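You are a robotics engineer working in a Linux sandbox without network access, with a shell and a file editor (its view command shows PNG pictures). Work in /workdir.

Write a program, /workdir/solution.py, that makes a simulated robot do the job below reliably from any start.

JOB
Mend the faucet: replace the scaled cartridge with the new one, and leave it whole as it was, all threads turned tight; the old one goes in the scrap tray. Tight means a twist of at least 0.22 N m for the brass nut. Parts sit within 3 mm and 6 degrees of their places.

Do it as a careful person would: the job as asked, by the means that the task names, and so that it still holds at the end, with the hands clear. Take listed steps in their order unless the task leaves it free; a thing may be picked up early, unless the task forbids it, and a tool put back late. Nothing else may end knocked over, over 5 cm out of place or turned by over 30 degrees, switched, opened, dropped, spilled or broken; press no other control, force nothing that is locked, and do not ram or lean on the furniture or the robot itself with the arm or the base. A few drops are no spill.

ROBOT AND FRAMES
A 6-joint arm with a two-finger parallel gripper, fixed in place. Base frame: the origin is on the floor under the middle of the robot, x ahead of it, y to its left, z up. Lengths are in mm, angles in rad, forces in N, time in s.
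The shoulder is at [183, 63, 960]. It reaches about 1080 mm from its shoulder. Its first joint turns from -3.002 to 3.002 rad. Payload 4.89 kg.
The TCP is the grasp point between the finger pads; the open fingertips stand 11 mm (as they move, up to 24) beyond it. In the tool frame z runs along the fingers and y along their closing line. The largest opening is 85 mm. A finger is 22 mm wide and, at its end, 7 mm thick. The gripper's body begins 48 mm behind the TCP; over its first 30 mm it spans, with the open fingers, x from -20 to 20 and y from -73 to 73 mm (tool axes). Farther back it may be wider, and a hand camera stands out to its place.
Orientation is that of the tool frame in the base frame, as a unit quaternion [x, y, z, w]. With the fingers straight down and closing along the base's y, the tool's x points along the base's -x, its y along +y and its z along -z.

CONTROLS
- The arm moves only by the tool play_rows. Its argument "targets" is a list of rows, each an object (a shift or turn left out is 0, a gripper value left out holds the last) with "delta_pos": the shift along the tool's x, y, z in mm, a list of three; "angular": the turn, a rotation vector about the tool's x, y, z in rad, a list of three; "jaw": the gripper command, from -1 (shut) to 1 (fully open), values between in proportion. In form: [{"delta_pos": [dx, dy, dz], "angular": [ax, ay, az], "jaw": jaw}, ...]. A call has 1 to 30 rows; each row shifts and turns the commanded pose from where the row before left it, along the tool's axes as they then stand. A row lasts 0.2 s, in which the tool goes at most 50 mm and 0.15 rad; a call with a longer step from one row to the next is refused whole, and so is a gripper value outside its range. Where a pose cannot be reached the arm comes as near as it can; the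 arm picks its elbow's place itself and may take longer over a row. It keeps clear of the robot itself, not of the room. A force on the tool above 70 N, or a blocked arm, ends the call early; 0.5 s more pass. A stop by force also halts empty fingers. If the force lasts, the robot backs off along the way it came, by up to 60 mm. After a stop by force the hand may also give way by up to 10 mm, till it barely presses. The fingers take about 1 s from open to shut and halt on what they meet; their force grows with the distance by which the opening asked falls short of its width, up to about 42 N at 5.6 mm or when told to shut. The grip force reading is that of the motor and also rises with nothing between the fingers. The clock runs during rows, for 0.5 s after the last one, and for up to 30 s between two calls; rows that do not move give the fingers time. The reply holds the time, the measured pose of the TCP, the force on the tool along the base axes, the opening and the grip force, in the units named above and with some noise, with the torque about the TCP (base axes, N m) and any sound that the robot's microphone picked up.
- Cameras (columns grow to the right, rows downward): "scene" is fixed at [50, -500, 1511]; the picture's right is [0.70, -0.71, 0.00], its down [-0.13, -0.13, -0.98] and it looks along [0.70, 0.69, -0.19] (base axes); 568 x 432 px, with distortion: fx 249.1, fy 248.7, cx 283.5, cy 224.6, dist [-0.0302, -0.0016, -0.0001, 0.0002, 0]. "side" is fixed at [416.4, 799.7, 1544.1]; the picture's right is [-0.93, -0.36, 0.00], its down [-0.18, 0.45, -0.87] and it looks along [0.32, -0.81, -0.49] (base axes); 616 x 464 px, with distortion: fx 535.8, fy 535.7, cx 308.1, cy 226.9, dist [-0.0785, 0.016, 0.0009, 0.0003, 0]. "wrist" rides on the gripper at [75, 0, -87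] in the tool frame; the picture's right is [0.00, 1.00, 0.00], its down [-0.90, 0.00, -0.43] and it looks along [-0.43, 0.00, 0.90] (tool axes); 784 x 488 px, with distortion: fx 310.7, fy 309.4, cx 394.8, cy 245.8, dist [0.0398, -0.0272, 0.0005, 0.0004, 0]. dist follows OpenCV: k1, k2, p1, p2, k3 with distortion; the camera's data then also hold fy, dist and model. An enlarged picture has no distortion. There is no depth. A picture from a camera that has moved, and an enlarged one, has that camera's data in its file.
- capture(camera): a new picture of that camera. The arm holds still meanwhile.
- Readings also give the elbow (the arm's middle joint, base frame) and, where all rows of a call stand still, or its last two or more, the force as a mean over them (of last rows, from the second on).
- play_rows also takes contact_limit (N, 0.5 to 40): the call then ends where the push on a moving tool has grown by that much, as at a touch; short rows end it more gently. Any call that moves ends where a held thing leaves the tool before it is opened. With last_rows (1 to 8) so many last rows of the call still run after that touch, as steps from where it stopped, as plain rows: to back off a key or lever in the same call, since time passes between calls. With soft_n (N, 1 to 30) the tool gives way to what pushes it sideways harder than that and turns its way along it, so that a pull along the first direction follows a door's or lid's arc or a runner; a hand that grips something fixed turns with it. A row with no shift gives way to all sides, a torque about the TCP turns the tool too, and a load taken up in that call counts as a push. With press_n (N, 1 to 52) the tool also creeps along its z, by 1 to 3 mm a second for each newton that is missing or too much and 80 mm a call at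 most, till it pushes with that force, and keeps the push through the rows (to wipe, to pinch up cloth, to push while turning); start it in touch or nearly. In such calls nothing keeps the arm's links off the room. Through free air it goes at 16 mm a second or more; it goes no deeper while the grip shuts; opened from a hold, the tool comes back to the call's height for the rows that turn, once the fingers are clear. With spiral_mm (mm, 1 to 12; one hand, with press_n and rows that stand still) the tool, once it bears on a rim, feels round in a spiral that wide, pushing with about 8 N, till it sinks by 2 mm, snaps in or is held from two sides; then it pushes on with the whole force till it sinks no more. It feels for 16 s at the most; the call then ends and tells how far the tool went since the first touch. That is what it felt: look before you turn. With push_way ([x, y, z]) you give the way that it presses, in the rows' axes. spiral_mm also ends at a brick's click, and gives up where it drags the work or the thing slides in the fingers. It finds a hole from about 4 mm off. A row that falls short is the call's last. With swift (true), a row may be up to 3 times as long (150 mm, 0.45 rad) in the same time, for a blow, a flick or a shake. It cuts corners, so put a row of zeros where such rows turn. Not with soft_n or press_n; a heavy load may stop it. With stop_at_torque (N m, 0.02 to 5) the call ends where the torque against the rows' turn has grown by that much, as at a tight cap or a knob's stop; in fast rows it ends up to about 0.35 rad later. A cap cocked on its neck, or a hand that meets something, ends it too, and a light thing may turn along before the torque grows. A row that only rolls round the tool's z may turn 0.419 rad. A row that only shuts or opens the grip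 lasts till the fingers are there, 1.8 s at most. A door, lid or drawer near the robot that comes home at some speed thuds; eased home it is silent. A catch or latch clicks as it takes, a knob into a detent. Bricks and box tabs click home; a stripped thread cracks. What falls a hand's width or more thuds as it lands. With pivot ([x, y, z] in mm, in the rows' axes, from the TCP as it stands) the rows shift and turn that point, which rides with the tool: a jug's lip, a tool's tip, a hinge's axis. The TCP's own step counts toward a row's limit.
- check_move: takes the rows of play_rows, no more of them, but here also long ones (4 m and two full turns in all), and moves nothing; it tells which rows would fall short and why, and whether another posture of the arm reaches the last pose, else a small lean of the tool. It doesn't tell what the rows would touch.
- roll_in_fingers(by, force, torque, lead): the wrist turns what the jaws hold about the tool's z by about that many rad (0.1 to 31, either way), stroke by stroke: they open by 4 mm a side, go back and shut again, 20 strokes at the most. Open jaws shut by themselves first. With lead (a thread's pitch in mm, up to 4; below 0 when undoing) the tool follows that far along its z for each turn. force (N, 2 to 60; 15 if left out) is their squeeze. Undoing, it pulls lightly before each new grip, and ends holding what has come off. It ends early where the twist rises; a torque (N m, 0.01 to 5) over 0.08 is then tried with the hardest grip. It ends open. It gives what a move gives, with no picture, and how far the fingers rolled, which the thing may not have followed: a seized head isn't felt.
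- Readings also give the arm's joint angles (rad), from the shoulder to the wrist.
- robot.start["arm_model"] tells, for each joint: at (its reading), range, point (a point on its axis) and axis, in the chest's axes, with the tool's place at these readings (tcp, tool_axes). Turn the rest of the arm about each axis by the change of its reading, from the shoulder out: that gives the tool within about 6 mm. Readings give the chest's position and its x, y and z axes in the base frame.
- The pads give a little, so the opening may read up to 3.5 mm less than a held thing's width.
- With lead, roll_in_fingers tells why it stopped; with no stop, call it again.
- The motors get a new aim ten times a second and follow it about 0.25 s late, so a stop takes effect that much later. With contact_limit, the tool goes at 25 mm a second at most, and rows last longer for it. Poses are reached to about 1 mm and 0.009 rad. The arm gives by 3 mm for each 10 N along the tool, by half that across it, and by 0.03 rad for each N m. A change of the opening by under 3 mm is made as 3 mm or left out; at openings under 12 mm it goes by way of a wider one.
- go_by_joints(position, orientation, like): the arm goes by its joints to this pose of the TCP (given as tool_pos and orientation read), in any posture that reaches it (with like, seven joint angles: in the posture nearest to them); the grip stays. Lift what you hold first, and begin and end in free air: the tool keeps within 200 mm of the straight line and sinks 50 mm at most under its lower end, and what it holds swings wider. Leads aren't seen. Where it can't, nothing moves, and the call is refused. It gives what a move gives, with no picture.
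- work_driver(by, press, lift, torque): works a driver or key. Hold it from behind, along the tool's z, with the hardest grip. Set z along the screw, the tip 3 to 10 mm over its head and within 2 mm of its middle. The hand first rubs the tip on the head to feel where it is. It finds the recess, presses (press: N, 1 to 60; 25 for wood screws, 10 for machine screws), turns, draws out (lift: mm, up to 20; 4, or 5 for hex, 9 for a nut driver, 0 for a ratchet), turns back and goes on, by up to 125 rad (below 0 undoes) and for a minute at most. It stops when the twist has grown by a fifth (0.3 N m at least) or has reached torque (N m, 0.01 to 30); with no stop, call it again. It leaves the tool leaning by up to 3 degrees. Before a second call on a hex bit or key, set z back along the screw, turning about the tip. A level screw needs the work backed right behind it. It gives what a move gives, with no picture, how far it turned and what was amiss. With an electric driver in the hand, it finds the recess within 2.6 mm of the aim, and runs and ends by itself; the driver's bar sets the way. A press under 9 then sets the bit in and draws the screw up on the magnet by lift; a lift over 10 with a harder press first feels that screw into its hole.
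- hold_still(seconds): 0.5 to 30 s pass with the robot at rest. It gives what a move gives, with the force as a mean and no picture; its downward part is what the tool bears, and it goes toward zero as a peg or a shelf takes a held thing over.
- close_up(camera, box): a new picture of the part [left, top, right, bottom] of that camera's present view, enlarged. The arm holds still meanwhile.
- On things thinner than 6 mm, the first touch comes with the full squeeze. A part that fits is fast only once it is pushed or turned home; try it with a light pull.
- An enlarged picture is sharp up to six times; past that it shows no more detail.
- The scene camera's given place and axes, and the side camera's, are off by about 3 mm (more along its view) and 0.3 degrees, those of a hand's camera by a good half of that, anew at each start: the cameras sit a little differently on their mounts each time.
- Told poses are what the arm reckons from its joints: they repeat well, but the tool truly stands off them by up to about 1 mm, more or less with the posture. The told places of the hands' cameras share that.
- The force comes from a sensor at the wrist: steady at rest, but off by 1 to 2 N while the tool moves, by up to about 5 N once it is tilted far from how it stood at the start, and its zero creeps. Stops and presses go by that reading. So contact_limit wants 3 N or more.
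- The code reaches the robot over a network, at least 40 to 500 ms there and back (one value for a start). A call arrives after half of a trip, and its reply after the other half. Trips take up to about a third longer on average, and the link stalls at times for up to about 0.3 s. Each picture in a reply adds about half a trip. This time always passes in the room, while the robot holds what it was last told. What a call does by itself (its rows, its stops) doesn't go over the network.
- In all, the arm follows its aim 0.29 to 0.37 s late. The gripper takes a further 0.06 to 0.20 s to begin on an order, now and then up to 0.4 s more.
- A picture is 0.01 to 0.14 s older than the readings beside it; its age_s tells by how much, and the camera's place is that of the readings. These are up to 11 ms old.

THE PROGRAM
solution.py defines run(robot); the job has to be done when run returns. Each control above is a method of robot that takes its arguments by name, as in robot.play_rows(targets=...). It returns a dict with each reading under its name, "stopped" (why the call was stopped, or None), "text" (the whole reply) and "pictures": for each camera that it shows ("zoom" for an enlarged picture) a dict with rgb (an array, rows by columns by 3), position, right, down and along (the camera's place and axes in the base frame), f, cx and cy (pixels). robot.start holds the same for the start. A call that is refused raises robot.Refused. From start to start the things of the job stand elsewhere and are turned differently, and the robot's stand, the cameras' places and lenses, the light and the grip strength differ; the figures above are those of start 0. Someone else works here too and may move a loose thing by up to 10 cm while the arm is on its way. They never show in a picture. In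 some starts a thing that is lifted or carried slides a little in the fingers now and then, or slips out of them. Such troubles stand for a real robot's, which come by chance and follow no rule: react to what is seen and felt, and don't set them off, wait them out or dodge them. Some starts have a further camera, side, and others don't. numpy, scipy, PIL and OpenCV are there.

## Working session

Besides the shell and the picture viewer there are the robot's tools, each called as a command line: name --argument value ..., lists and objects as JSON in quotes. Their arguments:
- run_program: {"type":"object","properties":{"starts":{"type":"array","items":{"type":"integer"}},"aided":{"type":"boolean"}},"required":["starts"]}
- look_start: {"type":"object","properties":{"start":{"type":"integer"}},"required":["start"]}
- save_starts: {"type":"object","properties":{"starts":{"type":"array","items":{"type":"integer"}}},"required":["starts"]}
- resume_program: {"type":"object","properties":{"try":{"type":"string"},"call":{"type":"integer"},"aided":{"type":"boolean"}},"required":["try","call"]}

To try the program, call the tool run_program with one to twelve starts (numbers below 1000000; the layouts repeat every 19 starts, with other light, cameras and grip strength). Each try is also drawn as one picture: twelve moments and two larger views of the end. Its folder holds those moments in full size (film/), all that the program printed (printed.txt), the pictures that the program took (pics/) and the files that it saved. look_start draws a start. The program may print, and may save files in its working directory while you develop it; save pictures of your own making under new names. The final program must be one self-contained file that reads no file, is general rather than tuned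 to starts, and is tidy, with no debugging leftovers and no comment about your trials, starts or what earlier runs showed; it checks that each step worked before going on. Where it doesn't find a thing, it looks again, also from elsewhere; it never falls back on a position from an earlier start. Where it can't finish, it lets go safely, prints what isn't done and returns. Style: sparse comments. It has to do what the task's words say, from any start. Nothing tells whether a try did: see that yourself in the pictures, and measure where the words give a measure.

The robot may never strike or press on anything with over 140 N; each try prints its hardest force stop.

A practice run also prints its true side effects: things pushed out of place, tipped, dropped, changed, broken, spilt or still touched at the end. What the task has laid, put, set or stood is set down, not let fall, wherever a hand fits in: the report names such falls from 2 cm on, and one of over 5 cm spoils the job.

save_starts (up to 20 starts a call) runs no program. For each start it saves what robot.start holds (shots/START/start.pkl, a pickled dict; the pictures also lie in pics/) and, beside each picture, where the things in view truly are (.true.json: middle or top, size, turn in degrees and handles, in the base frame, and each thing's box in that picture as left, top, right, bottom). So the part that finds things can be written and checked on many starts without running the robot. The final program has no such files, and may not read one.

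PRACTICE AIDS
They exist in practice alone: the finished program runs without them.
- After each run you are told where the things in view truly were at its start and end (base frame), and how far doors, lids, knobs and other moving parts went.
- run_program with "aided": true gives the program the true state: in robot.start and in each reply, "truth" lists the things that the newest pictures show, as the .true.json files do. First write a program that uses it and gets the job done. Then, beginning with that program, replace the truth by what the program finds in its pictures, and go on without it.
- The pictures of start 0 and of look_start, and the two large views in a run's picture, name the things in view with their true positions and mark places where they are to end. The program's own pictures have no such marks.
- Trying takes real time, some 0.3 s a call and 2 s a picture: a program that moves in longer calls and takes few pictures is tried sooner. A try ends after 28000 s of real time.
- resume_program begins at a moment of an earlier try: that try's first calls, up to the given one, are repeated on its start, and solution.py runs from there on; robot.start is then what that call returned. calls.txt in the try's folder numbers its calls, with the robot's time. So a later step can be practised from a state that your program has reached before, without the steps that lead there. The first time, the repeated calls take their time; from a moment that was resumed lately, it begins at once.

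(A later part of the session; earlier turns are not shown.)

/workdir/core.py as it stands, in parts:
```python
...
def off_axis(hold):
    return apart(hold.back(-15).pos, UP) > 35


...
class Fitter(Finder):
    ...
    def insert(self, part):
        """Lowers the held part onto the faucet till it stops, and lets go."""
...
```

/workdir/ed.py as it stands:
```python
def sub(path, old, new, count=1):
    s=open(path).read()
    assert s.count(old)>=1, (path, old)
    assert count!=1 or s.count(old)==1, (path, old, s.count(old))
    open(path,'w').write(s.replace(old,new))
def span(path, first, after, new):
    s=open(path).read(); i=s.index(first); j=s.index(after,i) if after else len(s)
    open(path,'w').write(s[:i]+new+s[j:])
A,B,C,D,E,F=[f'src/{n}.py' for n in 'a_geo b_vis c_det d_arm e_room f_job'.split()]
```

```bash
cd /workdir; ls; cat src/a_geo.py
```

```text
__pycache__
aided1.py
core.py
dev.py
ds.py
ds2.py
dv.py
dv2.py
ed.py
exp_drop.py
exp_fault.py
exp_geo.py
exp_handle.py
exp_lever.py
harness.py
hl.sh
last.sh
lay.py
lib.py
mk.sh
mont.py
mounts.pkl
my
ortho.py
ov.py
pics
pv.py
runs
shots
show.py
solution.py
src
st.py
start0
t1.py
t10.py
t11.py
t12.py
t13.py
t14.py
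t15.py
t16.py
t17.py
t18.py
t19.py
t2.py
t20.py
t21.py
t22.py
t23.py
t24.py
t25.py
t26.py
t27.py
t28.py
t29.py
t3.py
t30.py
t31.py
t32.py
t33.py
t34.py
t35.py
t36.py
t37.py
t38.py
t39.py
t4.py
t5.py
t6.py
t7.py
t8.py
t9.py
tune.py
vis.py
"""Replaces a faucet's cartridge, guided by the wrist camera and the wrist's force sensor."""
from contextlib import suppress
from functools import cached_property, partial
from itertools import islice, product

import cv2
import numpy as np
from scipy.optimize import least_squares
from scipy.spatial.transform import Rotation

UP = np.array([0.0, 0.0, 1.0])


def unit(angle):
    return np.stack([np.cos(angle), np.sin(angle), 0.0 * angle], -1)


def heading(v):
    return np.arctan2(v[..., 1], v[..., 0])


def wrap(angle, period=2 * np.pi):
    return (angle + period / 2) % period - period / 2


def turned(rotvec):
    return Rotation.from_rotvec(rotvec).as_matrix()


def facing(yaw, pitch=0.0):
    """Tool axes with the fingers down and the camera's side toward yaw; pitch raises the camera."""
    return turned(yaw * UP) @ turned([0, -pitch, 0]) * [1, -1, -1]


def at(xy, z):
    return np.array([xy[0], xy[1], z], float)


def apart(a, b):
    return np.hypot(a[..., 0] - b[..., 0], a[..., 1] - b[..., 1])


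def lattice(xs, ys, z=0.0):
    return np.dstack(np.broadcast_arrays(*np.meshgrid(xs, ys), float(z)))


class Pose:
    def __init__(self, pos, axes=np.eye(3)):
        self.pos, self.axes = np.array(pos, float), np.array(axes, float)

    def __mul__(self, other):
        return Pose(self.place(other.pos), self.axes @ other.axes)

    def __add__(self, shift):
        return Pose(self.pos + shift, self.axes)

    def inverse(self):
        return Pose(-self.pos @ self.axes, self.axes.T)

    def place(self, points):
        return self.pos + points @ self.axes.T

    def local(self, points):
        return (points - self.pos) @ self.axes

    def back(self, distance):
        return self + -distance * self.axes[:, 2]

    def spun(self, angle):
        return Pose(self.pos, self.axes @ turned(angle * UP))

    def level_with(self, z):
        return Pose(at(self.pos, z), self.axes)

    @property
    def tilt(self):
        return np.arccos(np.clip(self.axes[2, 2], -1, 1))


class Block:
    """An obstacle: a box whose plan is grown by a radius."""

    def __init__(self, pose, half, radius=0.0):
        self.pose, self.half, self.radius = pose, np.array(half, float), radius

    def moved(self, pose):
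        return Block(pose * self.pose, self.half, self.radius)

    def corners(self):
        return self.pose.place(np.array(list(product((-1, 1), repeat=3))) * (self.half + [self.radius, self.radius, 0]))

    def gap(self, points):
        out = np.abs(self.pose.local(points)) - self.half
        sideways = np.hypot(*np.maximum(np.moveaxis(out[..., :2], -1, 0), 0)) + np.minimum(out[..., :2].max(-1), 0)
        return np.maximum(sideways - self.radius, out[..., 2] * (HEIGHT_WEIGHT if abs(self.pose.axes[2, 2]) > 0.99 else 1))


HEIGHT_WEIGHT, ROUNDING = 3, 2.2
AROUND, PITCHES = np.arange(0, 360, 30), np.arange(-180, 180, 15)


def fingertip(opening):
    return np.interp(opening, [10, 25, 40, 55, 70, 85], [24.4, 24.1, 22.5, 20.1, 16.4, 11])


def hand_points(closed, opened):
    """The outside of the hand in the tool frame, while its fingers sweep between two openings."""
    tip, inner, outer = fingertip(closed), closed / 2, opened / 2
    fingers = [(inner, tip), (outer + 7, tip), (outer + 13, tip - 7), (outer + 13, tip - 22), (outer + 14, tip - 37),
               (outer + 33, tip - 44), (72, -70), (20, -50)]
    points = [(x, side * y, z) for y, z in fingers for x in (-11, 0, 11) for side in (-1, 1)]
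    fittings = [(-20, -50), (20, -50), (-55, -85), (-55, -120), (65, -95), (88, -85), (98, -106)]
    points += [(x, y, z) for x, z in fittings for y in (-14, 14)]
    points += [r * unit(k * np.pi / 4) + z * UP for r, z in ((39, -104), (39, -150), (50, -200), (65, -250)) for k in range(8)]
    return np.array(points, float)


def grasps(width, azimuths, pitches, band, bite=7.5):
    """Tool poses in a part's frame; the leading corner of the fingers reaches the far end of the band on its axis."""
    poses = []
    for azimuth, pitch in product(np.radians(azimuths), np.radians(pitches)):
        corner = bite * abs(np.cos(pitch)) + 11 * abs(np.sin(pitch))
        centre = band[0] + corner if np.cos(pitch) > 0 else band[1] - corner
        poses.append(Pose(centre * UP, facing(azimuth, pitch)).back(fingertip(width) - bite))
    return poses


def off_axis(hold):
    return apart(hold.back(-15).pos, UP) > 35


def aligned(hold):
    return hold.tilt > np.pi - 0.2 and not off_axis(hold)


class Part:
    """A solid of revolution, given by its profile (r, z), with its foot at the origin and its axis along z."""

    def __init__(self, name, profile, creases, seat=0, width=0, holds=(), sides=48, handle=None):
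        self.name, self.seat, self.width, self.sides, self.handle = name, seat, width, sides, handle
        self.hub = Part(name, profile, creases) if handle else self
        self.period = 2 * np.pi / (1 if handle else sides)
        profile = np.array(profile, float)
        self.radius, self.height = profile.max(0)
        self.middle = self.height / 2 * UP
        endwise = [Pose(self.middle, np.column_stack([unit(angle - side * np.pi / 2), side * UP, -unit(angle)]))
                   for angle in np.radians((90, 270) if handle else AROUND + 15) for side in (-1, 1)]
        self.holds = [*holds, *(hold.back(fingertip(self.height) + self.radius - 25) for hold in endwise)]
        for along, side in product((0, 24), range(4)) if handle else ():
            frame = handle.pose * Pose([along, 0, 0], turned([side * np.pi / 2, 0, 0]))
            self.holds += [frame * hold for hold in grasps(10, (0, 180), (-30, -15, 0, 15, 30), [-4 if side else -9], bite=4)]
        self.righting = [hold for hold in holds if abs(hold.tilt - np.radians(105 if handle else 135)) < 0.1]
        self.blocks = [Block(Pose(self.middle), self.middle, self.radius)] + [handle] * bool(handle)
        self.section = np.zeros((400, 160), np.uint8)
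        cv2.fillPoly(self.section, [np.int32(np.round(profile * 5 + [0, 10]))], 1)
        self.section = cv2.erode(self.section, np.ones((3, 3), np.uint8))
        samples = []
        for a, b, first, second in self.lines(profile, creases):
            length = np.linalg.norm(b - a)
            count = max(1, round(length / 3))
            samples += [(a + (b - a) * (i + 0.5) / count, (b - a) / length, first, second) for i in range(count)]
        self.points, self.tangents, self.first, self.second = np.moveaxis(samples, 1, 0)
        self.corners = np.vstack([block.corners() for block in self.blocks])

    def lines(self, profile, creases):
        """The mesh's edges, each with the normals of its two faces. Creases show from every side."""
        def spun(rz, k):
            return rz[0] * unit(2 * np.pi * k / self.sides) + rz[1] * UP

        faces = (np.roll(profile, -1, 0) - profile)[:, ::-1] * [1, -1]
        for i, (vertex, following) in enumerate(zip(profile, np.roll(profile, -1, 0))):
            stride = 1 if self.sides < 48 or vertex[0] > 15 else 2
            for k in range(0, self.sides, stride) if vertex[0] else ():
                pair = spun(faces[i - 1], k + stride / 2), spun(faces[i], k + stride / 2)
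                yield spun(vertex, k), spun(vertex, k + stride), *((UP, -UP) if i in creases else pair)
            for k in range(self.sides) if faces[i][0] > 1.5 else ():
                yield spun(vertex, k), spun(following, k), spun(faces[i], k - 0.5), spun(faces[i], k + 0.5)
        if self.handle:
            (x, y, z), frame = self.handle.half - ROUNDING, self.handle.pose
            for a, b, angle in product((-1, 1), (-1, 1), np.radians([0, 30, 60, 90])):
                before, out, after = unit(np.clip(angle + np.radians([-15, 0, 15]), 0, np.pi / 2))[:, :2] * [a, b]
                long = np.array([[0, 1, 0], [0, 0, 1]]), [-x, a * y, b * z], [x, a * y, b * z]
                end = np.array([[1, 0, 0], [0, 0, 1]]), [x, -y, b * z], [x, y, b * z]
                for plane, *corners in (long, end)[:1 + (a > 0)]:
                    yield *frame.place(corners + ROUNDING * out @ plane), *[before, after] @ plane @ frame.axes.T

    def solid(self, p):
        pitch = 2 * np.pi / self.sides
        r = np.hypot(p[..., 0], p[..., 1]) * np.cos(np.arctan2(p[..., 1], p[..., 0]) % pitch - pitch / 2) / np.cos(pitch / 2)
        inside = self.section[np.clip(p[..., 2] * 5 + 10.5, 0, 399).astype(int), np.minimum(r * 5 + 0.5, 159).astype(int)] > 0
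        return inside | (self.handle.gap(p) < -1) if self.handle else inside

    def outline(self, view, pose):
        """The points of the edges that show in a view, and the edges' normals in the picture."""
        sight = pose.local(view.pose.pos) - self.points
        edge = np.flatnonzero((sight * self.first).sum(1) * (sight * self.second).sum(1) < 0)
        sight = sight[edge] / np.linalg.norm(sight[edge], axis=1, keepdims=True)
        rays = pose.place(self.points[edge, None] + sight[:, None] * np.geomspace(0.8, 60, 30)[:, None])
        hidden = np.any([part.solid(place.local(rays)) for part, place in [(self, pose), *view.screens]], axis=2)
        edge = edge[~(hidden.any(0) if (~hidden.any(0)).sum() > 20 else hidden[0])]
        points = pose.place(self.points[edge])
        pixels = view.pixel(points)
        way = view.pixel(pose.place(self.points[edge] + self.tangents[edge])) - pixels
        length = np.linalg.norm(way, axis=1)
        keep = np.flatnonzero(length > 0.4 * length.max())
        crowded = np.triu(apart(pixels[keep], pixels[keep, None]) < 0.6 * length.max(), 1)
        keep = keep[~crowded.any(0)]
        return points[keep], way[keep, ::-1] * [1, -1] / length[keep, None]

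    def span(self, hold):
        endwise = int(abs(hold.axes[2, 1]) > 0.7)
        return 2 * self.handle.half[1 + endwise] if self.handle and off_axis(hold) else (self.width, self.height)[endwise]

    def rests(self, hold):
        """Ranks of attitudes to put it down in, the most upright first. From 35 degrees the lever tips onto its foot by itself."""
        tilts = np.radians([0, 35, 90, 180] if self.handle else [0, 90, 180])
        sides = [turned([roll, 0, 0]) for roll in (-np.pi / 2, np.pi / 2)] if self.handle else [facing(0) @ hold.axes.T]
        return [[turned(lean * hold.axes[:, 1]) for lean in {-tilt, tilt}] for tilt in tilts] + [sides]

    def centred(self, axes, middle):
        return Pose(middle - axes @ self.middle, axes)

    def resting(self, axes, spot):
        """The pose with these axes that has the middle above the spot and the lowest point level with it."""
        return Pose(spot - at(axes @ self.middle, (self.points @ axes[2]).min()), axes)

    def attitudes(self):
        """The ways that it can lie on a flat top."""
        if self.handle:
            rests = [np.eye(3), turned([0, -0.11, 0]) @ turned([np.pi, 0, 0])]
            rests += [turned([0, 0.15, 0]) @ turned([roll, 0, 0]) for roll in (-np.pi / 2, np.pi / 2)]
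            return [turned(yaw * UP) @ rest for rest in rests for yaw in np.arange(0, 6.28, 0.07)]
        side = turned([0, np.pi / 2, 0]) @ turned(np.pi / self.sides * UP)
        ends = [np.eye(3), turned([np.pi, 0, 0])][:1 + (self.height < 50)]
        spins = np.arange(0, self.period, 0.14)
        return [turned(yaw * UP) @ end for end in ends for yaw in spins] + [turned(yaw * UP) @ side for yaw in np.arange(0, 6.28, 0.1)]


CARTRIDGE = dict(profile=[(0, 0), (16, 0), (17.3, 1.5), (17.3, 32), (16.2, 33.5), (12, 33.5), (12, 53.8), (11, 55), (5, 55), (5, 72.5), (4, 74), (0, 74)],
                 creases=[5], seat=78, width=23.6, holds=grasps(23.6, AROUND, PITCHES[abs(PITCHES) <= 90], (38, 60)))
BODY = Part('faucet', [(17.8, 0), (26, 0), (26, 34), (20.5, 34), (20.5, 52), (17.8, 52)], [], seat=60)
OLD = Part('scaled cartridge', **CARTRIDGE)
NEW = Part('new cartridge', **CARTRIDGE)
NUT = Part('brass nut', [(21.5, 0), (23.9, 0), (24, 19.4), (23.5, 23), (12.5, 23), (12.7, 15.5), (21.5, 15.5)], [0, 1, 3, 4, 5],
           seat=96, width=46.4, holds=grasps(46.4, AROUND + 15, PITCHES, (4, 19)), sides=12)
DOME = Part('dome', [(25, 0), (27.5, 0), (27.4, 24.5), (24, 30.8), (17, 32), (13.4, 32), (13.4, 30), (21, 29.5), (25, 24)], [0, 1, 5],
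            seat=94, width=54.8, holds=grasps(54.8, AROUND, PITCHES, (5, 26)))
LEVER = Part('lever', [(0, 17), (6.8, 17), (6.8, 0), (20, 0), (20, 20.4), (16.7, 25.5), (0, 25.5)], [2, 3, 5],
             seat=135, width=40, handle=Block(Pose([49.9, 0, 27], turned([0, -0.19, 0])), [36.6, 6.8, 3.3]),
             holds=[hold for hold in grasps(40, (0, 180), PITCHES, (3, 21)) if hold.pos[0] < 11]
             + grasps(40, (90, 270), (-160, -135, -105, -75, 75, 105, 135, 160, 180), (-9.5, 15.5), bite=5))
```

```bash
cd /workdir; cat src/f_job.py
```

```text
CLOSED_TIP, LEVER_TOP, STEM_TOP, COLLAR_TOP, THREAD, PITCH = 24.6, 160.5, 152, 112, 6, 2
SURE, SEEN, GLIMPSED, EXPECTED, TIGHT = 0.45, 0.34, 0.28, 0.24, 0.36


class Setback(Exception):
    """A step went wrong, and may be tried again."""


class Impasse(Exception):
    """There is no use in trying a step again."""


class Hand:
    """Moves about the room and keeps track of the part in the fingers. Strays are parts that have to be looked for."""

    def __init__(self, robot):
        self.arm, self.room = Arm(robot), None
        self.held = self.hold = None
        self.strays, self.misses = set(), []

    @property
    def held_pose(self):
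        return self.arm.pose * self.hold.inverse()

    def move(self, goal, **how):
        """Goes straight to a pose; true if one of the limits given stopped it."""
        stopped = self.arm.go(goal, **how)
        if self.held and not self.arm.gripping:
            part, self.held = self.held, None
            self.arm.robot.hold_still(seconds=2)
            self.lose(part, Pose(at(self.arm.pose.pos, self.room.bench)))
            raise Setback(f'the {part.name} slipped out of the fingers')
        if stopped and not {'contact_limit', 'stop_at_torque'} & set(how):
            raise Setback(stopped)
        return bool(stopped)

    def lose(self, part, near):
        self.room.seated = [other for other in self.room.seated if other is not part]
        self.room.lying[part] = near
        self.strays.add(part)

    def found(self, part, pose):
        self.room.lying[part] = pose
        self.strays.discard(part)

    def travel(self, goal):
        here, body = self.arm.aim, hand_points(self.arm.opening, 85)
        if self.held:
            body = np.vstack([body, self.hold.local(np.vstack([self.held.corners, self.held.points[::20]]))])
        z = self.room.cruise(route(here, goal, 20, 0.3), body)
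        for pose in [here.level_with(z)] * int(z > here.pos[2] + 1) + [goal.level_with(z)] * int(z > goal.pos[2] + 1) + [goal]:
            self.move(pose)

    def clasp(self, part, width, hard=False):
        self.arm.set_jaws(0 if hard else width - 3.5)
        if not self.arm.gripping or abs(self.arm.opening - width) > 3:
            raise Setback(f'the fingers did not close on the {part.name} as they should')

    def release(self):
        """Opens the fingers and draws them back."""
        if self.held:
            self.lose(self.held, self.held_pose)
            self.held = None
        self.arm.set_jaws(self.arm.opening + PLAY)
        self.move(self.arm.pose.back(APPROACH), step=15)

    def check_hold(self):
        part, tool, pose = self.held, self.arm.pose, self.held_pose
        score, seen = measure_held(part, self.arm.look(pose.place(part.middle), 50), pose, tool)
        shift, turn = seen.pos - pose.pos, Rotation.from_matrix(seen.axes.T @ pose.axes).magnitude()
        if score > SEEN and (apart(shift, UP) > 1.2 or abs(shift[2]) > 4 or turn > 0.03):
            self.hold = seen.inverse() * tool


class Finder(Hand):
    def survey(self):
        self.room = Room(self.measure_faucet(*self.sight_logo()))
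        self.references = self.overlook()
        self.room.map_bench(self.references)
        self.find_tray()
        blue = [spot for view in self.references for spot in blue_spots(view, self.room.bench)]
        nearest = min(blue, key=lambda spot: apart(spot, self.room.faucet.pos), default=self.room.faucet.pos)
        self.lose(NEW, Pose(at(nearest, self.room.bench)))
        self.search(NEW)

    def sight_logo(self):
        self.arm.set_jaws(85)
        for bearing in heading(self.arm.pose.pos - SHOULDER) + np.array([0, 0.5, -0.5, 1, -1, 1.5, -1.5]):
            self.move(overview(np.clip(bearing, -2, 2)))
            guess = at(find_slab(self.arm.look(), SHOULDER[2] - 40), SHOULDER[2] + 80)
            self.move(overview(np.clip(heading(guess - SHOULDER), -2, 2)))
            view = self.arm.look(guess, 130)
            pixels = find_logo(view, guess)
            if pixels is not None:
                blue, red = view.point(pixels, guess[2])
                return (view, pixels), red, heading(red - blue) - np.pi / 2
        raise Impasse('the faucet was not found')

    def measure_faucet(self, sight, logo, yaw):
        """Sights the logo from all round, which also calibrates the camera, and touches it for its height."""
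        sights, out = [sight], outward(logo)
        stations = [(170 * UP - 90 * out + 70 * np.cross(UP, out), 0.5), (90 * UP - 60 * out, 0)]
        for offset, roll in stations + [(40 * UP, roll) for roll in (2.6, 1, -0.55, -2.1)]:
            self.move(upright(logo + offset, roll))
            view = self.arm.look(logo, 0.6 * offset[2])
            pixels = find_logo(view, logo)
            if pixels is not None:
                sights.append((view, pixels))
                self.arm.mount, logo, yaw = solve_mount(sights, [*logo, yaw])
            if len(sights) < 2:
                raise Setback('the mark on the lever was lost from sight')
        self.arm.set_jaws(0)
        if len(sights) < 6 or not self.move(self.arm.aim.level_with(logo[2] + CLOSED_TIP - 8), step=1.5, contact_limit=4):
            raise Setback('the faucet could not be measured')
        self.arm.mount, logo, yaw = solve_mount(sights, [*logo, yaw], self.arm.pose.pos[2] - CLOSED_TIP)
        self.move(self.arm.aim + 20 * UP)
        self.arm.set_jaws(85)
        return Pose(logo - LEVER_TOP * UP, turned(yaw * UP))

    def look_from(self, pose, *zoom):
        self.travel(pose)
        if self.arm.opening < 80:
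            self.arm.set_jaws(85)
        return self.arm.look(*zoom)

    def overlook(self):
        return [self.look_from(overview(heading(self.room.grid.mean((0, 1)) - SHOULDER) + side)) for side in (-0.28, 0.28)]

    def find_tray(self):
        bearing = heading((self.room.tray or self.room.faucet).pos - SHOULDER)
        for side in (0, 0.3, -0.3, 0.7, -0.7):
            tray = find_tray(self.look_from(overview(bearing + side)), self.room.bench)
            if tray:
                self.room.tray = tray
                return
        raise Impasse('the scrap tray was not found')

    def inspect(self, part):
        """Looks down on the faucet and gives the pose of a part that should be on its seat."""
        axis = self.room.faucet.pos
        view = self.look_from(upright(axis + 208 * UP - 20 * outward(axis)), self.room.seat(part).place(part.middle), 60 if part.handle else 48)
        self.room.follow_faucet(view)
        view.screens, seat = self.room.screens(part), self.room.seat(part)
        spins = [0] if part.handle else np.arange(0, part.period, 0.14)
        score, pose = measure(part, view, map(seat.spun, spins), SEATED)
        turn = heading(pose.axes[:, 0] @ seat.axes)
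        nut_bare = part is DOME and measure(NUT, view, map(self.room.seat(NUT).spun, (0, 0.13, 0.26, 0.39)), SEATED)[0] > SURE
        if score < EXPECTED or nut_bare or np.linalg.norm(pose.pos - seat.pos) > 3 or part.handle and abs(turn) > 0.06:
            self.lose(part, seat)
            raise Setback(f'the {part.name} is not on its seat')
        return seat.spun(turn)

    def confirm(self, part):
        """From just above it, sees whether a part lies as it is thought to, and where exactly."""
        pose = self.room.lying[part]
        view = self.arm.look(pose.place(part.middle), 55)
        view.screens = self.room.screens(part)
        score, pose = measure(part, view, [pose, scan(part, [view], pose, square(12, 1.5))[1]], RESTING)
        if score < GLIMPSED:
            self.strays.add(part)
            return False
        self.found(part, pose)
        return True

    def look_twice(self, part, spot, across):
        """Views of a spot from two sides, with the fingers out of the way."""
        out, height = outward(spot), max(self.room.bench + 205 - spot[2], 110)
        sides = [(height + 72) * (side * turned(across * UP) @ out - 0.39 * out) for side in (-0.27, 0.27)]
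        views = [self.look_from(upright(spot + height * UP + 75 * out + side), spot + 15 * UP, 80) for side in sides]
        for view in views:
            view.screens = self.room.screens(part)
        return views

    def doubt(self, part, views, pose):
        """A pose is ruled out inside something else or as the other cartridge, and doubtful where the fingers have missed."""
        room, middle = self.room, pose.place(part.middle)
        buried = middle[2] < room.bench or middle[2] < room.seat(part).pos[2] and room.clearance(middle[None], part) < -3
        other = part in (OLD, NEW) and not room.on_faucet(pose) and any(blue_body(part, view, pose) for view in views) != (part is NEW)
        return 1 if buried or other else 0.06 * sum(np.linalg.norm(middle - miss) < 8 for miss in self.misses)

    def study(self, part, spot, across, thorough):
        """Score and pose of the best sighting at a spot. An unsure one is looked at again from elsewhere."""
        views = self.look_twice(part, spot, across)
        doubt = partial(self.doubt, part, views)
        score, pose = locate(part, views, doubt, spot, {spot[2], *self.room.level(spot + square(45, 15))})
        if score < SURE and (thorough or score > GLIMPSED or self.room.on_faucet(Pose(spot))):
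            leaning = locate_leaning(part, views, doubt, spot)
            score, pose = leaning if leaning[0] > score + 0.05 else (score, pose)
        if GLIMPSED < score < SURE:
            views = self.look_twice(part, pose.place(part.middle) - 15 * UP, across - 0.7)
            return polish(part, views, partial(self.doubt, part, views), [(score, pose)], 1)[0]
        return score, pose

    def likely_spots(self, part):
        room, last = self.room, self.room.lying[part].pos
        if apart(last, room.faucet.pos) < 60:
            yield room.seat(part).pos
        yield at(last, room.level(last))
        grid = room.grid * [1, 1, 0] + (room.level(room.grid)[..., None] + 12) * UP
        views = self.overlook()
        spots = [spot for pair in zip(self.references, views) for spot in changed_spots(*pair, grid)]
        spots += [spot for view in views for spot in blue_spots(view, room.bench) if part is NEW]
        yield from (at(spot, room.level(spot)) for spot in sorted(spots, key=partial(apart, last)))

    def search(self, part):
        """Looks on its seat, at the likely spots, at those again and more closely from other sides, then all around."""
        room, last = self.room, self.room.lying[part].pos
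        if apart(last, room.faucet.pos) < 60 and part is not NEW and not self.misses:
            with suppress(Setback):
                return self.found(part, self.inspect(part))
        around = [at(spot, room.level(spot)) for spot in sorted(last + square(160, 80), key=partial(apart, last))]
        rounds = (self.likely_spots(part), 1.57, False), (islice(self.likely_spots(part), 12), 0.4, True), (around, 1.2, False)
        for spots, across, thorough in rounds:
            seen, sightings = [], [(SEEN, None)]
            for spot in spots:
                if apart(spot, SHOULDER) < 1050 and all(np.linalg.norm(spot - other) > 25 for other in seen):
                    seen.append(spot)
                    sightings.append(self.study(part, spot, across, thorough))
                    if sightings[-1][0] > SURE:
                        break
            _, pose = best(sightings)[0]
            if pose:
                return self.found(part, pose)
        raise Impasse(f'the {part.name} was not found')


class Fitter(Finder):
    def pick(self, part, spots):
        """Takes a part from its seat or from wherever it lies, so that it could be put down at one of the spots."""
        room = self.room
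        if part in self.strays:
            self.search(part)
        seated = part in room.seated
        pose = self.inspect(part) if seated else room.lying[part]
        self.misses += [] if seated else [pose.place(part.middle)]
        hold = room.choose_hold(part, pose, spots)
        if hold is None:
            self.lose(part, pose)
            raise Setback(f'the fingers cannot get at the {part.name}')
        self.arm.set_jaws(part.span(hold) + PLAY)
        self.travel((pose * hold).back(APPROACH))
        if not seated:
            if not self.confirm(part):
                raise Setback(f'the {part.name} is no longer where it was')
            pose = room.lying[part]
            self.move((pose * hold).back(APPROACH - 10))
        self.lose(part, pose)
        if self.move(pose * hold, step=5, contact_limit=7):
            raise Setback(f'the fingers met something on their way to the {part.name}')
        self.clasp(part, part.span(hold), hard=room.on_faucet(pose) and part is not DOME)
        self.misses = []
        if room.on_faucet(pose):
            self.work_loose(part, threaded=part is NUT and aligned(hold) and pose.pos[2] < room.seat(NUT).pos[2] + 2 * THREAD)
            self.clasp(part, part.span(hold))
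        del room.lying[part]
        self.strays.discard(part)
        self.held, self.hold = part, hold
        if not room.on_faucet(pose):
            self.move(self.arm.aim.back(APPROACH), step=5, contact_limit=15)

    def work_loose(self, part, threaded):
        start = self.arm.aim
        if threaded:
            self.unscrew()
        elif self.move(start + 42 * UP, step=2, contact_limit=40) or self.arm.reading['wrist_force'][2] < -15:
            if self.arm.gripping:
                self.move(start, step=2, contact_limit=10)
            raise Setback(f'the {part.name} did not come away in the fingers')

    def twist(self, angle, rise=0.0, **how):
        """Turns the hand about the faucet's axis and follows the thread."""
        goal = Pose(at(self.room.faucet.pos, self.arm.aim.pos[2] + rise - PITCH * angle / (2 * np.pi)), self.arm.aim.axes)
        return self.move(goal.spun(angle), loaded=True, **how)

    def regrip(self, angle, height):
        """Lets go of the nut, which stands at this height above its seat, and takes it again further round."""
        self.arm.set_jaws(NUT.width + PLAY)
        grip = self.room.seat(NUT).pos + (height + next(filter(aligned, NUT.holds)).pos[2]) * UP
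        self.move(Pose(grip, facing(heading(self.arm.aim.axes[:, 0]))), step=5)
        if angle:
            self.move(self.arm.aim.spun(angle), turn=0.4)
        self.clasp(NUT, NUT.width, hard=True)

    def unscrew(self):
        height = 0
        for _ in range(8):
            stroke = self.arm.roll + ROLL
            self.twist(-stroke, rise=2.5)
            if not self.move(self.arm.aim + 30 * UP, step=2, contact_limit=5):
                return
            height = min(height + PITCH * stroke / (2 * np.pi), THREAD)
            self.regrip(2 * ROLL, height)
        raise Setback('the brass nut did not come off')

    def screw_on(self):
        """Runs the nut down its thread, the last turn slowly, and tightens it."""
        left = 2 * np.pi * THREAD / PITCH
        self.regrip(0, THREAD)
        while left > -7:
            start, quick = self.arm.roll, left > 2
            stroke = min(ROLL - start, left - 1.8) if quick else ROLL - start
            stopped = self.twist(stroke, rise=-1.0, turn=0.14 if quick else 0.03, stop_at_torque=0.4 if quick else 0.25)
            if stopped and self.tighten():
                return
            left -= max(self.arm.roll - start, 0.2)
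            if self.arm.roll > ROLL - 0.1:
                self.regrip(-2 * ROLL, max(PITCH * left / (2 * np.pi), 0))
        raise Setback('the brass nut did not come tight')

    def tighten(self):
        """Turns on in small steps till the twist, which is noisy under load, has been high at several of them."""
        firm = 0
        for _ in range(15):
            self.move(self.arm.aim.spun(0.025), loaded=True)
            firm += np.mean([self.arm.read_twist() for _ in range(4)]) > TIGHT
            if firm == 4:
                break
        return firm > 1

    def put_down(self, spots):
        part = self.held
        rest = self.room.choose_rest(part, self.hold, spots)
        if rest is None:
            raise Impasse(f'there is no room to put the {part.name} down')
        self.travel(rest * self.hold + 55 * UP)
        self.check_hold()
        self.move(rest * self.hold + 45 * UP)
        landed = self.move(rest * self.hold + -16 * UP, step=2.5, contact_limit=4)
        if not landed or self.held_pose.pos[2] > rest.pos[2] + 15:
            self.room.obstacles.append(Block(Pose(rest.pos), [0, 0, 40], 25))
            raise Setback(f'the {part.name} did not land where it should')
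        self.release()
        self.room.lying[part] = self.room.lying[part].level_with(rest.pos[2])
        self.confirm(part)

    def insert(self, part):
        """Lowers the held part onto the faucet till it stops, and lets go."""
        seat = self.room.seat(part)
        roll = posture(seat * self.hold)[2]
        if abs(roll) > ROLL and not part.handle:
            seat = seat.spun(roll)
        top, entered, push = (COLLAR_TOP, 24, 25) if part is NEW else (STEM_TOP, 13, 10)
        above = seat.level_with(self.room.bench + top + 18)
        self.travel(above * self.hold)
        self.check_hold()
        self.move(above * self.hold + -6 * UP)
        for feel in (False, True):
            if feel:
                self.arm.play([{}] * 5, press_n=10, spiral_mm=4)
                self.arm.aim = self.arm.pose
            self.move(self.arm.aim.level_with((seat * self.hold).pos[2] - 22), step=2, contact_limit=push, loaded=True)
            if self.held_pose.pos[2] < seat.pos[2] + entered:
                return
        raise Setback(f'the {part.name} did not go onto the faucet')

    def press_home(self, part):
        """Pushes on a part's top with the closed fingers: the lever till it snaps, the cartridge till it is down."""
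        def home():
            force = self.arm.reading['wrist_force'][2]
            return self.arm.pose.pos[2] < top[2] + 1.5 and (self.arm.snapped or force > (48 if part is LEVER else 15))

        top = self.room.seat(part).pos + (part.height + CLOSED_TIP) * UP
        self.arm.set_jaws(0)
        for again in range(5):
            self.move(Pose(top - 8 * UP, self.arm.aim.axes), step=2, contact_limit=4)
            if again:  # a sideways nudge lets it settle differently
                self.move(self.arm.aim + 3 * (unit(2.4 * again) - UP), step=1, loaded=True)
            while not home() and self.arm.reading['wrist_force'][2] < 50 and self.arm.aim.pos[2] > top[2] - 35:
                self.move(self.arm.aim + -3 * UP, step=1, loaded=True)
            done, heard = home(), len(self.arm.heard)
            self.move(self.arm.aim.level_with(self.arm.pose.pos[2] + 2), step=1.5, loaded=True)
            self.move(self.arm.aim + 12 * UP, step=5)
            if done and 'pop' not in self.arm.heard[heard:]:
                return
        raise Setback(f'the {part.name} did not go home')

    def remove(self, part):
        self.pick(part, self.room.bench_spots())
        self.put_down(self.room.bench_spots())

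    def scrap(self, part):
        self.find_tray()
        self.pick(part, self.room.tray_spots())
        self.put_down(self.room.tray_spots())
        self.find_tray()
        if part in self.strays:
            self.search(part)
        if not self.room.in_tray(self.room.lying[part].place(part.points)).all():
            raise Setback(f'the {part.name} is not inside the tray')

    def fit(self, part):
        for _ in range(5):
            self.pick(part, self.room.bench_spots())
            if aligned(self.hold):
                break
            self.put_down(self.room.bench_spots())
        else:
            raise Setback(f'the {part.name} is not upright yet')
        self.arm.heard = ''
        self.insert(part)
        if part is NUT:
            self.lose(part, self.held_pose)
            self.held = None
            self.screw_on()
        self.release()
        if part in (NEW, LEVER):
            self.press_home(part)
        self.inspect(part)
        del self.room.lying[part]
        self.strays.discard(part)
        self.room.seated.append(part)

    def let_go(self):
        if self.held:
            self.put_down(self.room.bench_spots())
        else:
            self.release()

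    def attempt(self, step, *part):
        for again in range(10):
            try:
                if again:
                    self.let_go()
                return step(*part)
            except (Setback, self.arm.robot.Refused, ValueError, IndexError, cv2.error) as setback:
                print(f'Trying again: {setback}')
        raise Impasse('too many setbacks')


def run(robot):
    fitter = Fitter(robot)
    steps = [('survey the bench', fitter.survey)]
    steps += [(f'take off the {part.name}', fitter.remove, part) for part in (LEVER, DOME, NUT)]
    steps += [(f'put the {OLD.name} in the scrap tray', fitter.scrap, OLD)]
    steps += [(f'fit the {part.name}', fitter.fit, part) for part in (NEW, NUT, DOME, LEVER)]
    try:
        while steps:
            fitter.attempt(*steps[0][1:])
            steps.pop(0)
        print('The faucet is mended.')
    except Impasse as impasse:
        print(f'Giving up: {impasse}. Not done: {", ".join(step[0] for step in steps)}.')
        with suppress(Impasse):
            fitter.attempt(fitter.let_go)
    with suppress(Setback, robot.Refused):
        fitter.move(fitter.arm.aim.level_with(max(fitter.arm.aim.pos[2], SHOULDER[2] + 150)))
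        fitter.move(overview(heading(fitter.arm.aim.pos - SHOULDER)))
```

```bash
cd /workdir; cat > /tmp/e1.py <<'EOF'
import sys; sys.path.insert(0,'/workdir')
from ed import *
sub(A, "return 2 * self.handle.half[1 + endwise] if self.handle and off_axis(hold) else (self.width, self.height)[endwise]",
 "return ((16, 7) if self.handle and off_axis(hold) else (self.width, self.height))[endwise]")
EOF
python /tmp/e1.py; sh mk.sh; cp core.py solution.py; python -c "import solution; print('ok')"; wc -l solution.py; cat src/d_arm.py src/e_room.py
```

```text
ok
1260 solution.py


SHOULDER, REACH, ROLL = np.array([60.0, 0.0, 960.0]), 812, np.radians(150)


def posture(tool):
    """For tool poses: the arm's bearing, its stretch, the last joint's angle and the height of the wrist's inner joint."""
    x, _, z = tool.axes.T
    wrist = tool.pos - 242 * z - SHOULDER
    bearing = heading(wrist) - np.arcsin(134 / np.maximum(apart(wrist, UP), 134))
    side = unit(bearing + np.pi / 2)
    link = np.cross(z, side)
    link /= np.linalg.norm(link, axis=-1, keepdims=True)
    joint = wrist - 100 * link - 134 * side
    return bearing, np.linalg.norm(joint, axis=-1), np.arctan2(np.cross(x, link) @ z, -link @ x), joint[..., 2] + SHOULDER[2]


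def outward(point):
    return unit(heading(point - SHOULDER))


def within_reach(tool):
    for _ in range(4):
        tool = tool + -max(posture(tool)[1] - REACH, 0) * outward(tool.pos)
    return tool


def upright(point, roll=0.0):
    """The tool pose with the fingers down and the last joint at roll."""
    return Pose(point, facing(posture(Pose(point, facing(0)))[0] + np.pi - roll))


def overview(bearing):
    return Pose(SHOULDER + 520 * unit(bearing) + 330 * UP, facing(bearing + np.pi, -0.3))


def coordinates(tool):
    """Place, yaw and lean. A straight line in these never takes the last joint past its limits."""
    lean = np.cross(-UP, tool.axes[:, 2])
    lean *= (np.pi - tool.tilt) / max(np.linalg.norm(lean), 1e-9)
    bearing, _, roll, _ = posture(tool)
    near = bearing + np.pi - roll
    return np.r_[tool.pos, near + wrap(heading(turned(-lean) @ tool.axes[:, 0]) - near), lean[:2]]


def posed(c):
    return Pose(c[:3], turned([c[4], c[5], 0]) @ facing(c[3]))


def route(start, goal, step, turn):
    a, b = coordinates(start), coordinates(goal)
    count = np.ceil(max(np.linalg.norm((b - a)[:3]) / step, (abs(b - a)[3] + np.linalg.norm((b - a)[4:])) / turn))
    return [posed(c) for c in np.linspace(a, b, max(int(count), 1) + 1)]


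class Arm:
    def __init__(self, robot):
        self.robot, self.reading, self.mount, self.heard = robot, robot.start, np.zeros(6), ''
        self.aim = self.pose
        self.lens = View(robot.start['pictures']['wrist'], self.mount)
        self.camera = self.pose.inverse() * self.lens.told

    @property
    def pose(self):
        return Pose(self.reading['tool_pos'], Rotation.from_quat(self.reading['orientation']).as_matrix())

    @property
    def opening(self):
        return self.reading['opening']

    @property
    def roll(self):
        return self.reading['joint angles'][-1]

    @property
    def gripping(self):
        return self.opening > 4 and self.reading['grasp_force'] > 7

    @property
    def snapped(self):
        return self.heard.rfind('snap') > self.heard.rfind('pop')

    def play(self, rows, **limits):
        """Plays rows and tells why they stopped, if they did."""
        for i in range(0, len(rows), 30):
            self.reading = self.robot.play_rows(targets=rows[i:i + 30], **limits)
            self.heard += str(self.reading.get('heard') or '')
            stopped = self.reading['stopped'] or 'out of reach' in self.reading['text'] and 'a pose was out of reach'
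            if stopped:
                self.aim = self.pose
                return stopped
        return None

    def go(self, goal, step=32, turn=0.14, loaded=False, **limits):
        """Goes straight to a pose, drawn in where that is too far out. A loaded hand stands off its aim."""
        poses = [self.aim] + [within_reach(pose) for pose in route(self.aim, goal, step, turn)[1:]]
        moves = [a.inverse() * b for a, b in zip(poses, poses[1:])]
        stopped = self.play([{'delta_pos': move.pos.round(4).tolist(),
                              'angular': Rotation.from_matrix(move.axes).as_rotvec().round(6).tolist()} for move in moves], **limits)
        if stopped and "row's line" in stopped:
            way = poses[-1].pos - poses[0].pos
            self.aim = poses[0] + way * (way @ (self.pose.pos - poses[0].pos)) / (way @ way)
        elif not stopped:
            self.aim = poses[-1] if loaded else posed(0.7 * coordinates(poses[-1]) + 0.3 * coordinates(self.pose))
        return stopped

    def read_twist(self):
        self.play([{}])
        return self.reading['torque'][2]

    def set_jaws(self, opening):
        self.play([{'jaw': float(np.clip(opening / 42.5 - 1, -1, 1))}])

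    def look(self, point=None, half=60):
        """A picture from the wrist; given a point, enlarged to about half (mm) above and below it."""
        if point is None:
            return View(self.robot.capture(camera='wrist')['pictures']['wrist'], self.mount)
        self.lens.pose = self.pose * self.camera
        size = np.array(self.lens.rgb.shape[1::-1])
        half = size * np.clip(half * self.lens.scale(point) / size[1], 0.08, 0.5)
        centre = np.clip(self.lens.pixel(point), half, size - half)
        box = np.r_[centre - half, centre + half].astype(int).tolist()
        return View(self.robot.close_up(camera='wrist', box=box)['pictures']['zoom'], self.mount)


APPROACH, PLAY, LEAN, CELL, TRAY_FLOOR = 55, 12, 1.1, 3, 4
SLAB_BLOCK = Block(Pose([30, 0, SLAB / 2]), [100, 64, SLAB / 2])
FAUCET_BLOCKS = [SLAB_BLOCK, Block(Pose([0, 0, 47]), [0, 0, 47], 27), Block(Pose([0, 0, 103]), [0, 0, 9], 20.5),
                 Block(Pose([100, 0, 86], turned([0, -0.32, 0])), [80, 12, 12]), Block(Pose([186, 0, 100]), [0, 0, 22], 13)]
TRAY_BLOCKS = [Block(Pose([side * x, side * y, 14]), half) for x, y, half in ((83, 0, [2, 62, 14]), (0, 60.5, [85, 2, 14]))
               for side in (-1, 1)]


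class Room:
    """What is known of the bench and the things on it. The faucet's frame is on its axis, on the bench, with x along the spout."""

    def __init__(self, faucet):
        self.faucet, self.bench, self.tray = faucet, faucet.pos[2], None
        self.seated, self.lying, self.obstacles = [OLD, NUT, DOME, LEVER], {}, []
        self.grid = lattice(*[np.arange(-600, 600, CELL)] * 2) + faucet.pos
        self.bare = self.clearing = self.slab_reference = None

    def map_bench(self, views):
        """Notes how far each place is from anything that lacks the colour of the bench around the faucet."""
        ring = (apart(self.grid, self.faucet.pos) < 190) & (SLAB_BLOCK.moved(self.faucet).gap(self.grid) > 25)
        seen = odd = False
        for view in views:
            rgb, shown = view.flat(self.grid)
            chroma = np.moveaxis(np.diff(tones(rgb, 1.2), axis=0), 0, 2)
            seen, odd = seen | shown, odd | shown & (np.abs(chroma - np.median(chroma[ring & shown], 0)).max(2) > 0.06)
        bare = cv2.morphologyEx(np.uint8(seen & ~odd), cv2.MORPH_CLOSE, np.ones((3, 3)))
        self.bare = CELL * cv2.distanceTransform(bare, cv2.DIST_L2, 5)
        _, labels = cv2.connectedComponents(np.uint8(self.bare > 35))
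        self.clearing = labels == 1 + np.bincount(labels[apart(self.grid, self.faucet.pos) < 300])[1:].argmax()

    def follow_faucet(self, view):
        """The slab is not fixed to the bench, and may creep when the nut is turned."""
        marks = slab_marks(view, self.faucet)
        self.slab_reference = self.slab_reference or marks
        self.faucet = self.faucet * (slab_motion(self.slab_reference, marks) or Pose(0 * UP))

    def seat(self, part):
        return self.faucet + part.seat * UP

    def screens(self, part):
        return [(other, self.seat(other)) for other in [BODY, *self.seated[:1]] if other is not part]

    def on_faucet(self, pose):
        return apart(pose.pos, self.faucet.pos) < 25 and pose.pos[2] > self.bench + BODY.seat

    def in_tray(self, points):
        return (np.abs(self.tray.local(points)[..., :2]) < [81, 58]).all(-1)

    def level(self, points):
        on_slab = SLAB_BLOCK.moved(self.faucet).gap(points * [1, 1, 0] + (self.bench + 1) * UP) < 0
        return self.bench + SLAB * on_slab + TRAY_FLOOR * self.in_tray(points)

    def margin(self, points):
        x, y = np.moveaxis(np.clip((points - self.grid[0, 0])[..., :2] / CELL, 0, len(self.grid) - 1).astype(int), -1, 0)
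        return self.bare[y, x]

    def clearance(self, points, skip=None):
        placed = [(FAUCET_BLOCKS, self.faucet)] + [(TRAY_BLOCKS, self.tray)] * bool(self.tray)
        placed += [(part.blocks, self.seat(part)) for part in self.seated if part is not skip]
        placed += [(part.blocks, pose) for part, pose in self.lying.items() if part is not skip]
        blocks = [block.moved(pose) for blocks, pose in placed for block in blocks] + self.obstacles
        return np.min([block.gap(points).min(-1) for block in blocks], 0)

    def cruise(self, tools, body):
        """The least height at which a body in the tool frame passes over everything along these poses."""
        z = self.bench + 90 - min((body @ tool.axes[2]).min() for tool in tools)
        while self.clearance(np.vstack([within_reach(tool.level_with(z)).place(body) for tool in tools])) < 16 * HEIGHT_WEIGHT:
            z += 4
        return z

    def merit(self, part, pose, hold, shifts=0 * UP):
        """How well the hand fits around a part at poses, and when shifted from there; -inf where it does not."""
        tool, width = pose * hold, part.span(hold)
        if tool.tilt < np.pi - LEAN:
            return np.full(tool.pos.shape[:-1], -np.inf)
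        _, stretch, roll, wrist = posture(tool + 30 * UP)
        hand = hand_points(width, width + PLAY) @ tool.axes.T
        points = tool.pos[..., None, :] + (hand[:, None] + shifts).reshape(-1, 3)
        gap, heights = self.clearance(points, part), points[..., 2] - self.bench
        fits = (gap > 2) & (heights.min(-1) > 1) & (260 < stretch) & (stretch < REACH) & (abs(roll) < ROLL + 0.25)
        in_clutter = ((self.margin(points) == 0) & (heights < 45)).sum(-1).clip(0, 40)
        merit = np.minimum(gap, 30) - 30 * (np.pi - tool.tilt) ** 2 - 2 * abs(roll) - 20 * (abs(roll) > ROLL) - 0.3 * in_clutter
        return np.where(fits & (wrist > self.bench + 120), merit, -np.inf)

    def access(self, part, pose, hold):
        back = -APPROACH * (pose * hold).axes[:, 2]
        return self.merit(part, pose, hold, np.array([0 * UP, back / 2, back, back + 40 * UP, back + 80 * UP]))

    def choose_hold(self, part, pose, spots):
        """The best hold on a part: one along its axis, or else one that lets it be put down most upright among the spots."""
        holds = [(self.access(part, pose, hold) + 100 * aligned(hold) - 25 * off_axis(hold), hold) for hold in part.holds]
        holds = best([(merit, hold) for merit, hold in holds if merit > -np.inf], 40)
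        if holds and aligned(holds[0][1]):
            return holds[0][1]
        for rank in zip(*(part.rests(hold) for _, hold in holds)):
            merit, hold = best((merit + self.rest(part, hold, spots, rests)[0], hold) for (merit, hold), rests in zip(holds, rank))[0]
            if merit > -np.inf:
                return hold
        return None

    def bench_spots(self):
        return self.grid[::8, ::8][self.clearing[::8, ::8]]

    def tray_spots(self):
        return self.tray.place(lattice(np.arange(-50, 51, 10), np.arange(-30, 31, 10), TRAY_FLOOR).reshape(-1, 3))

    def choose_rest(self, part, hold, spots):
        """The best pose among the spots to put a held part down in, as upright as the hold allows."""
        options = (self.rest(part, hold, spots, rests) for rests in part.rests(hold))
        return next((pose for merit, pose in options if merit > -np.inf), None)

    def rest(self, part, hold, spots, attitudes):
        """Merit and pose of the best place to put a held part down. On its side, it must be easy to stand up from there."""
        detour = 0.05 * apart(spots, self.faucet.pos) + 0.1 * np.maximum(apart(spots, SHOULDER) - 830, 0)
        options = [(-np.inf, None)]
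        for axes, yaw in product(attitudes, np.radians(AROUND)):
            rest = part.resting(turned(yaw * UP) @ axes, spots)
            if (rest * hold).tilt > np.pi - LEAN and not (part.handle and abs(rest.axes[2, 0]) > 0.3):
                points = rest.pos[:, None] + part.corners @ rest.axes.T
                gap = self.clearance(points, part)
                merit = self.merit(part, rest, hold) + np.minimum(gap, 40) + 20 * np.log(self.margin(points).min(1).clip(1, 75))
                merit = np.where(gap > 5, merit - detour, -np.inf)
                if abs(rest.axes[2, 2]) < 0.1:
                    onward = [self.merit(part, rest, other) for other in part.righting if abs((rest * other).axes[2, 1]) < 0.2]
                    merit += np.max(onward + [np.full(len(spots), -100)], 0)
                options.append((merit.max(), Pose(rest.pos[merit.argmax()], rest.axes)))
        return best(options)[0]
```

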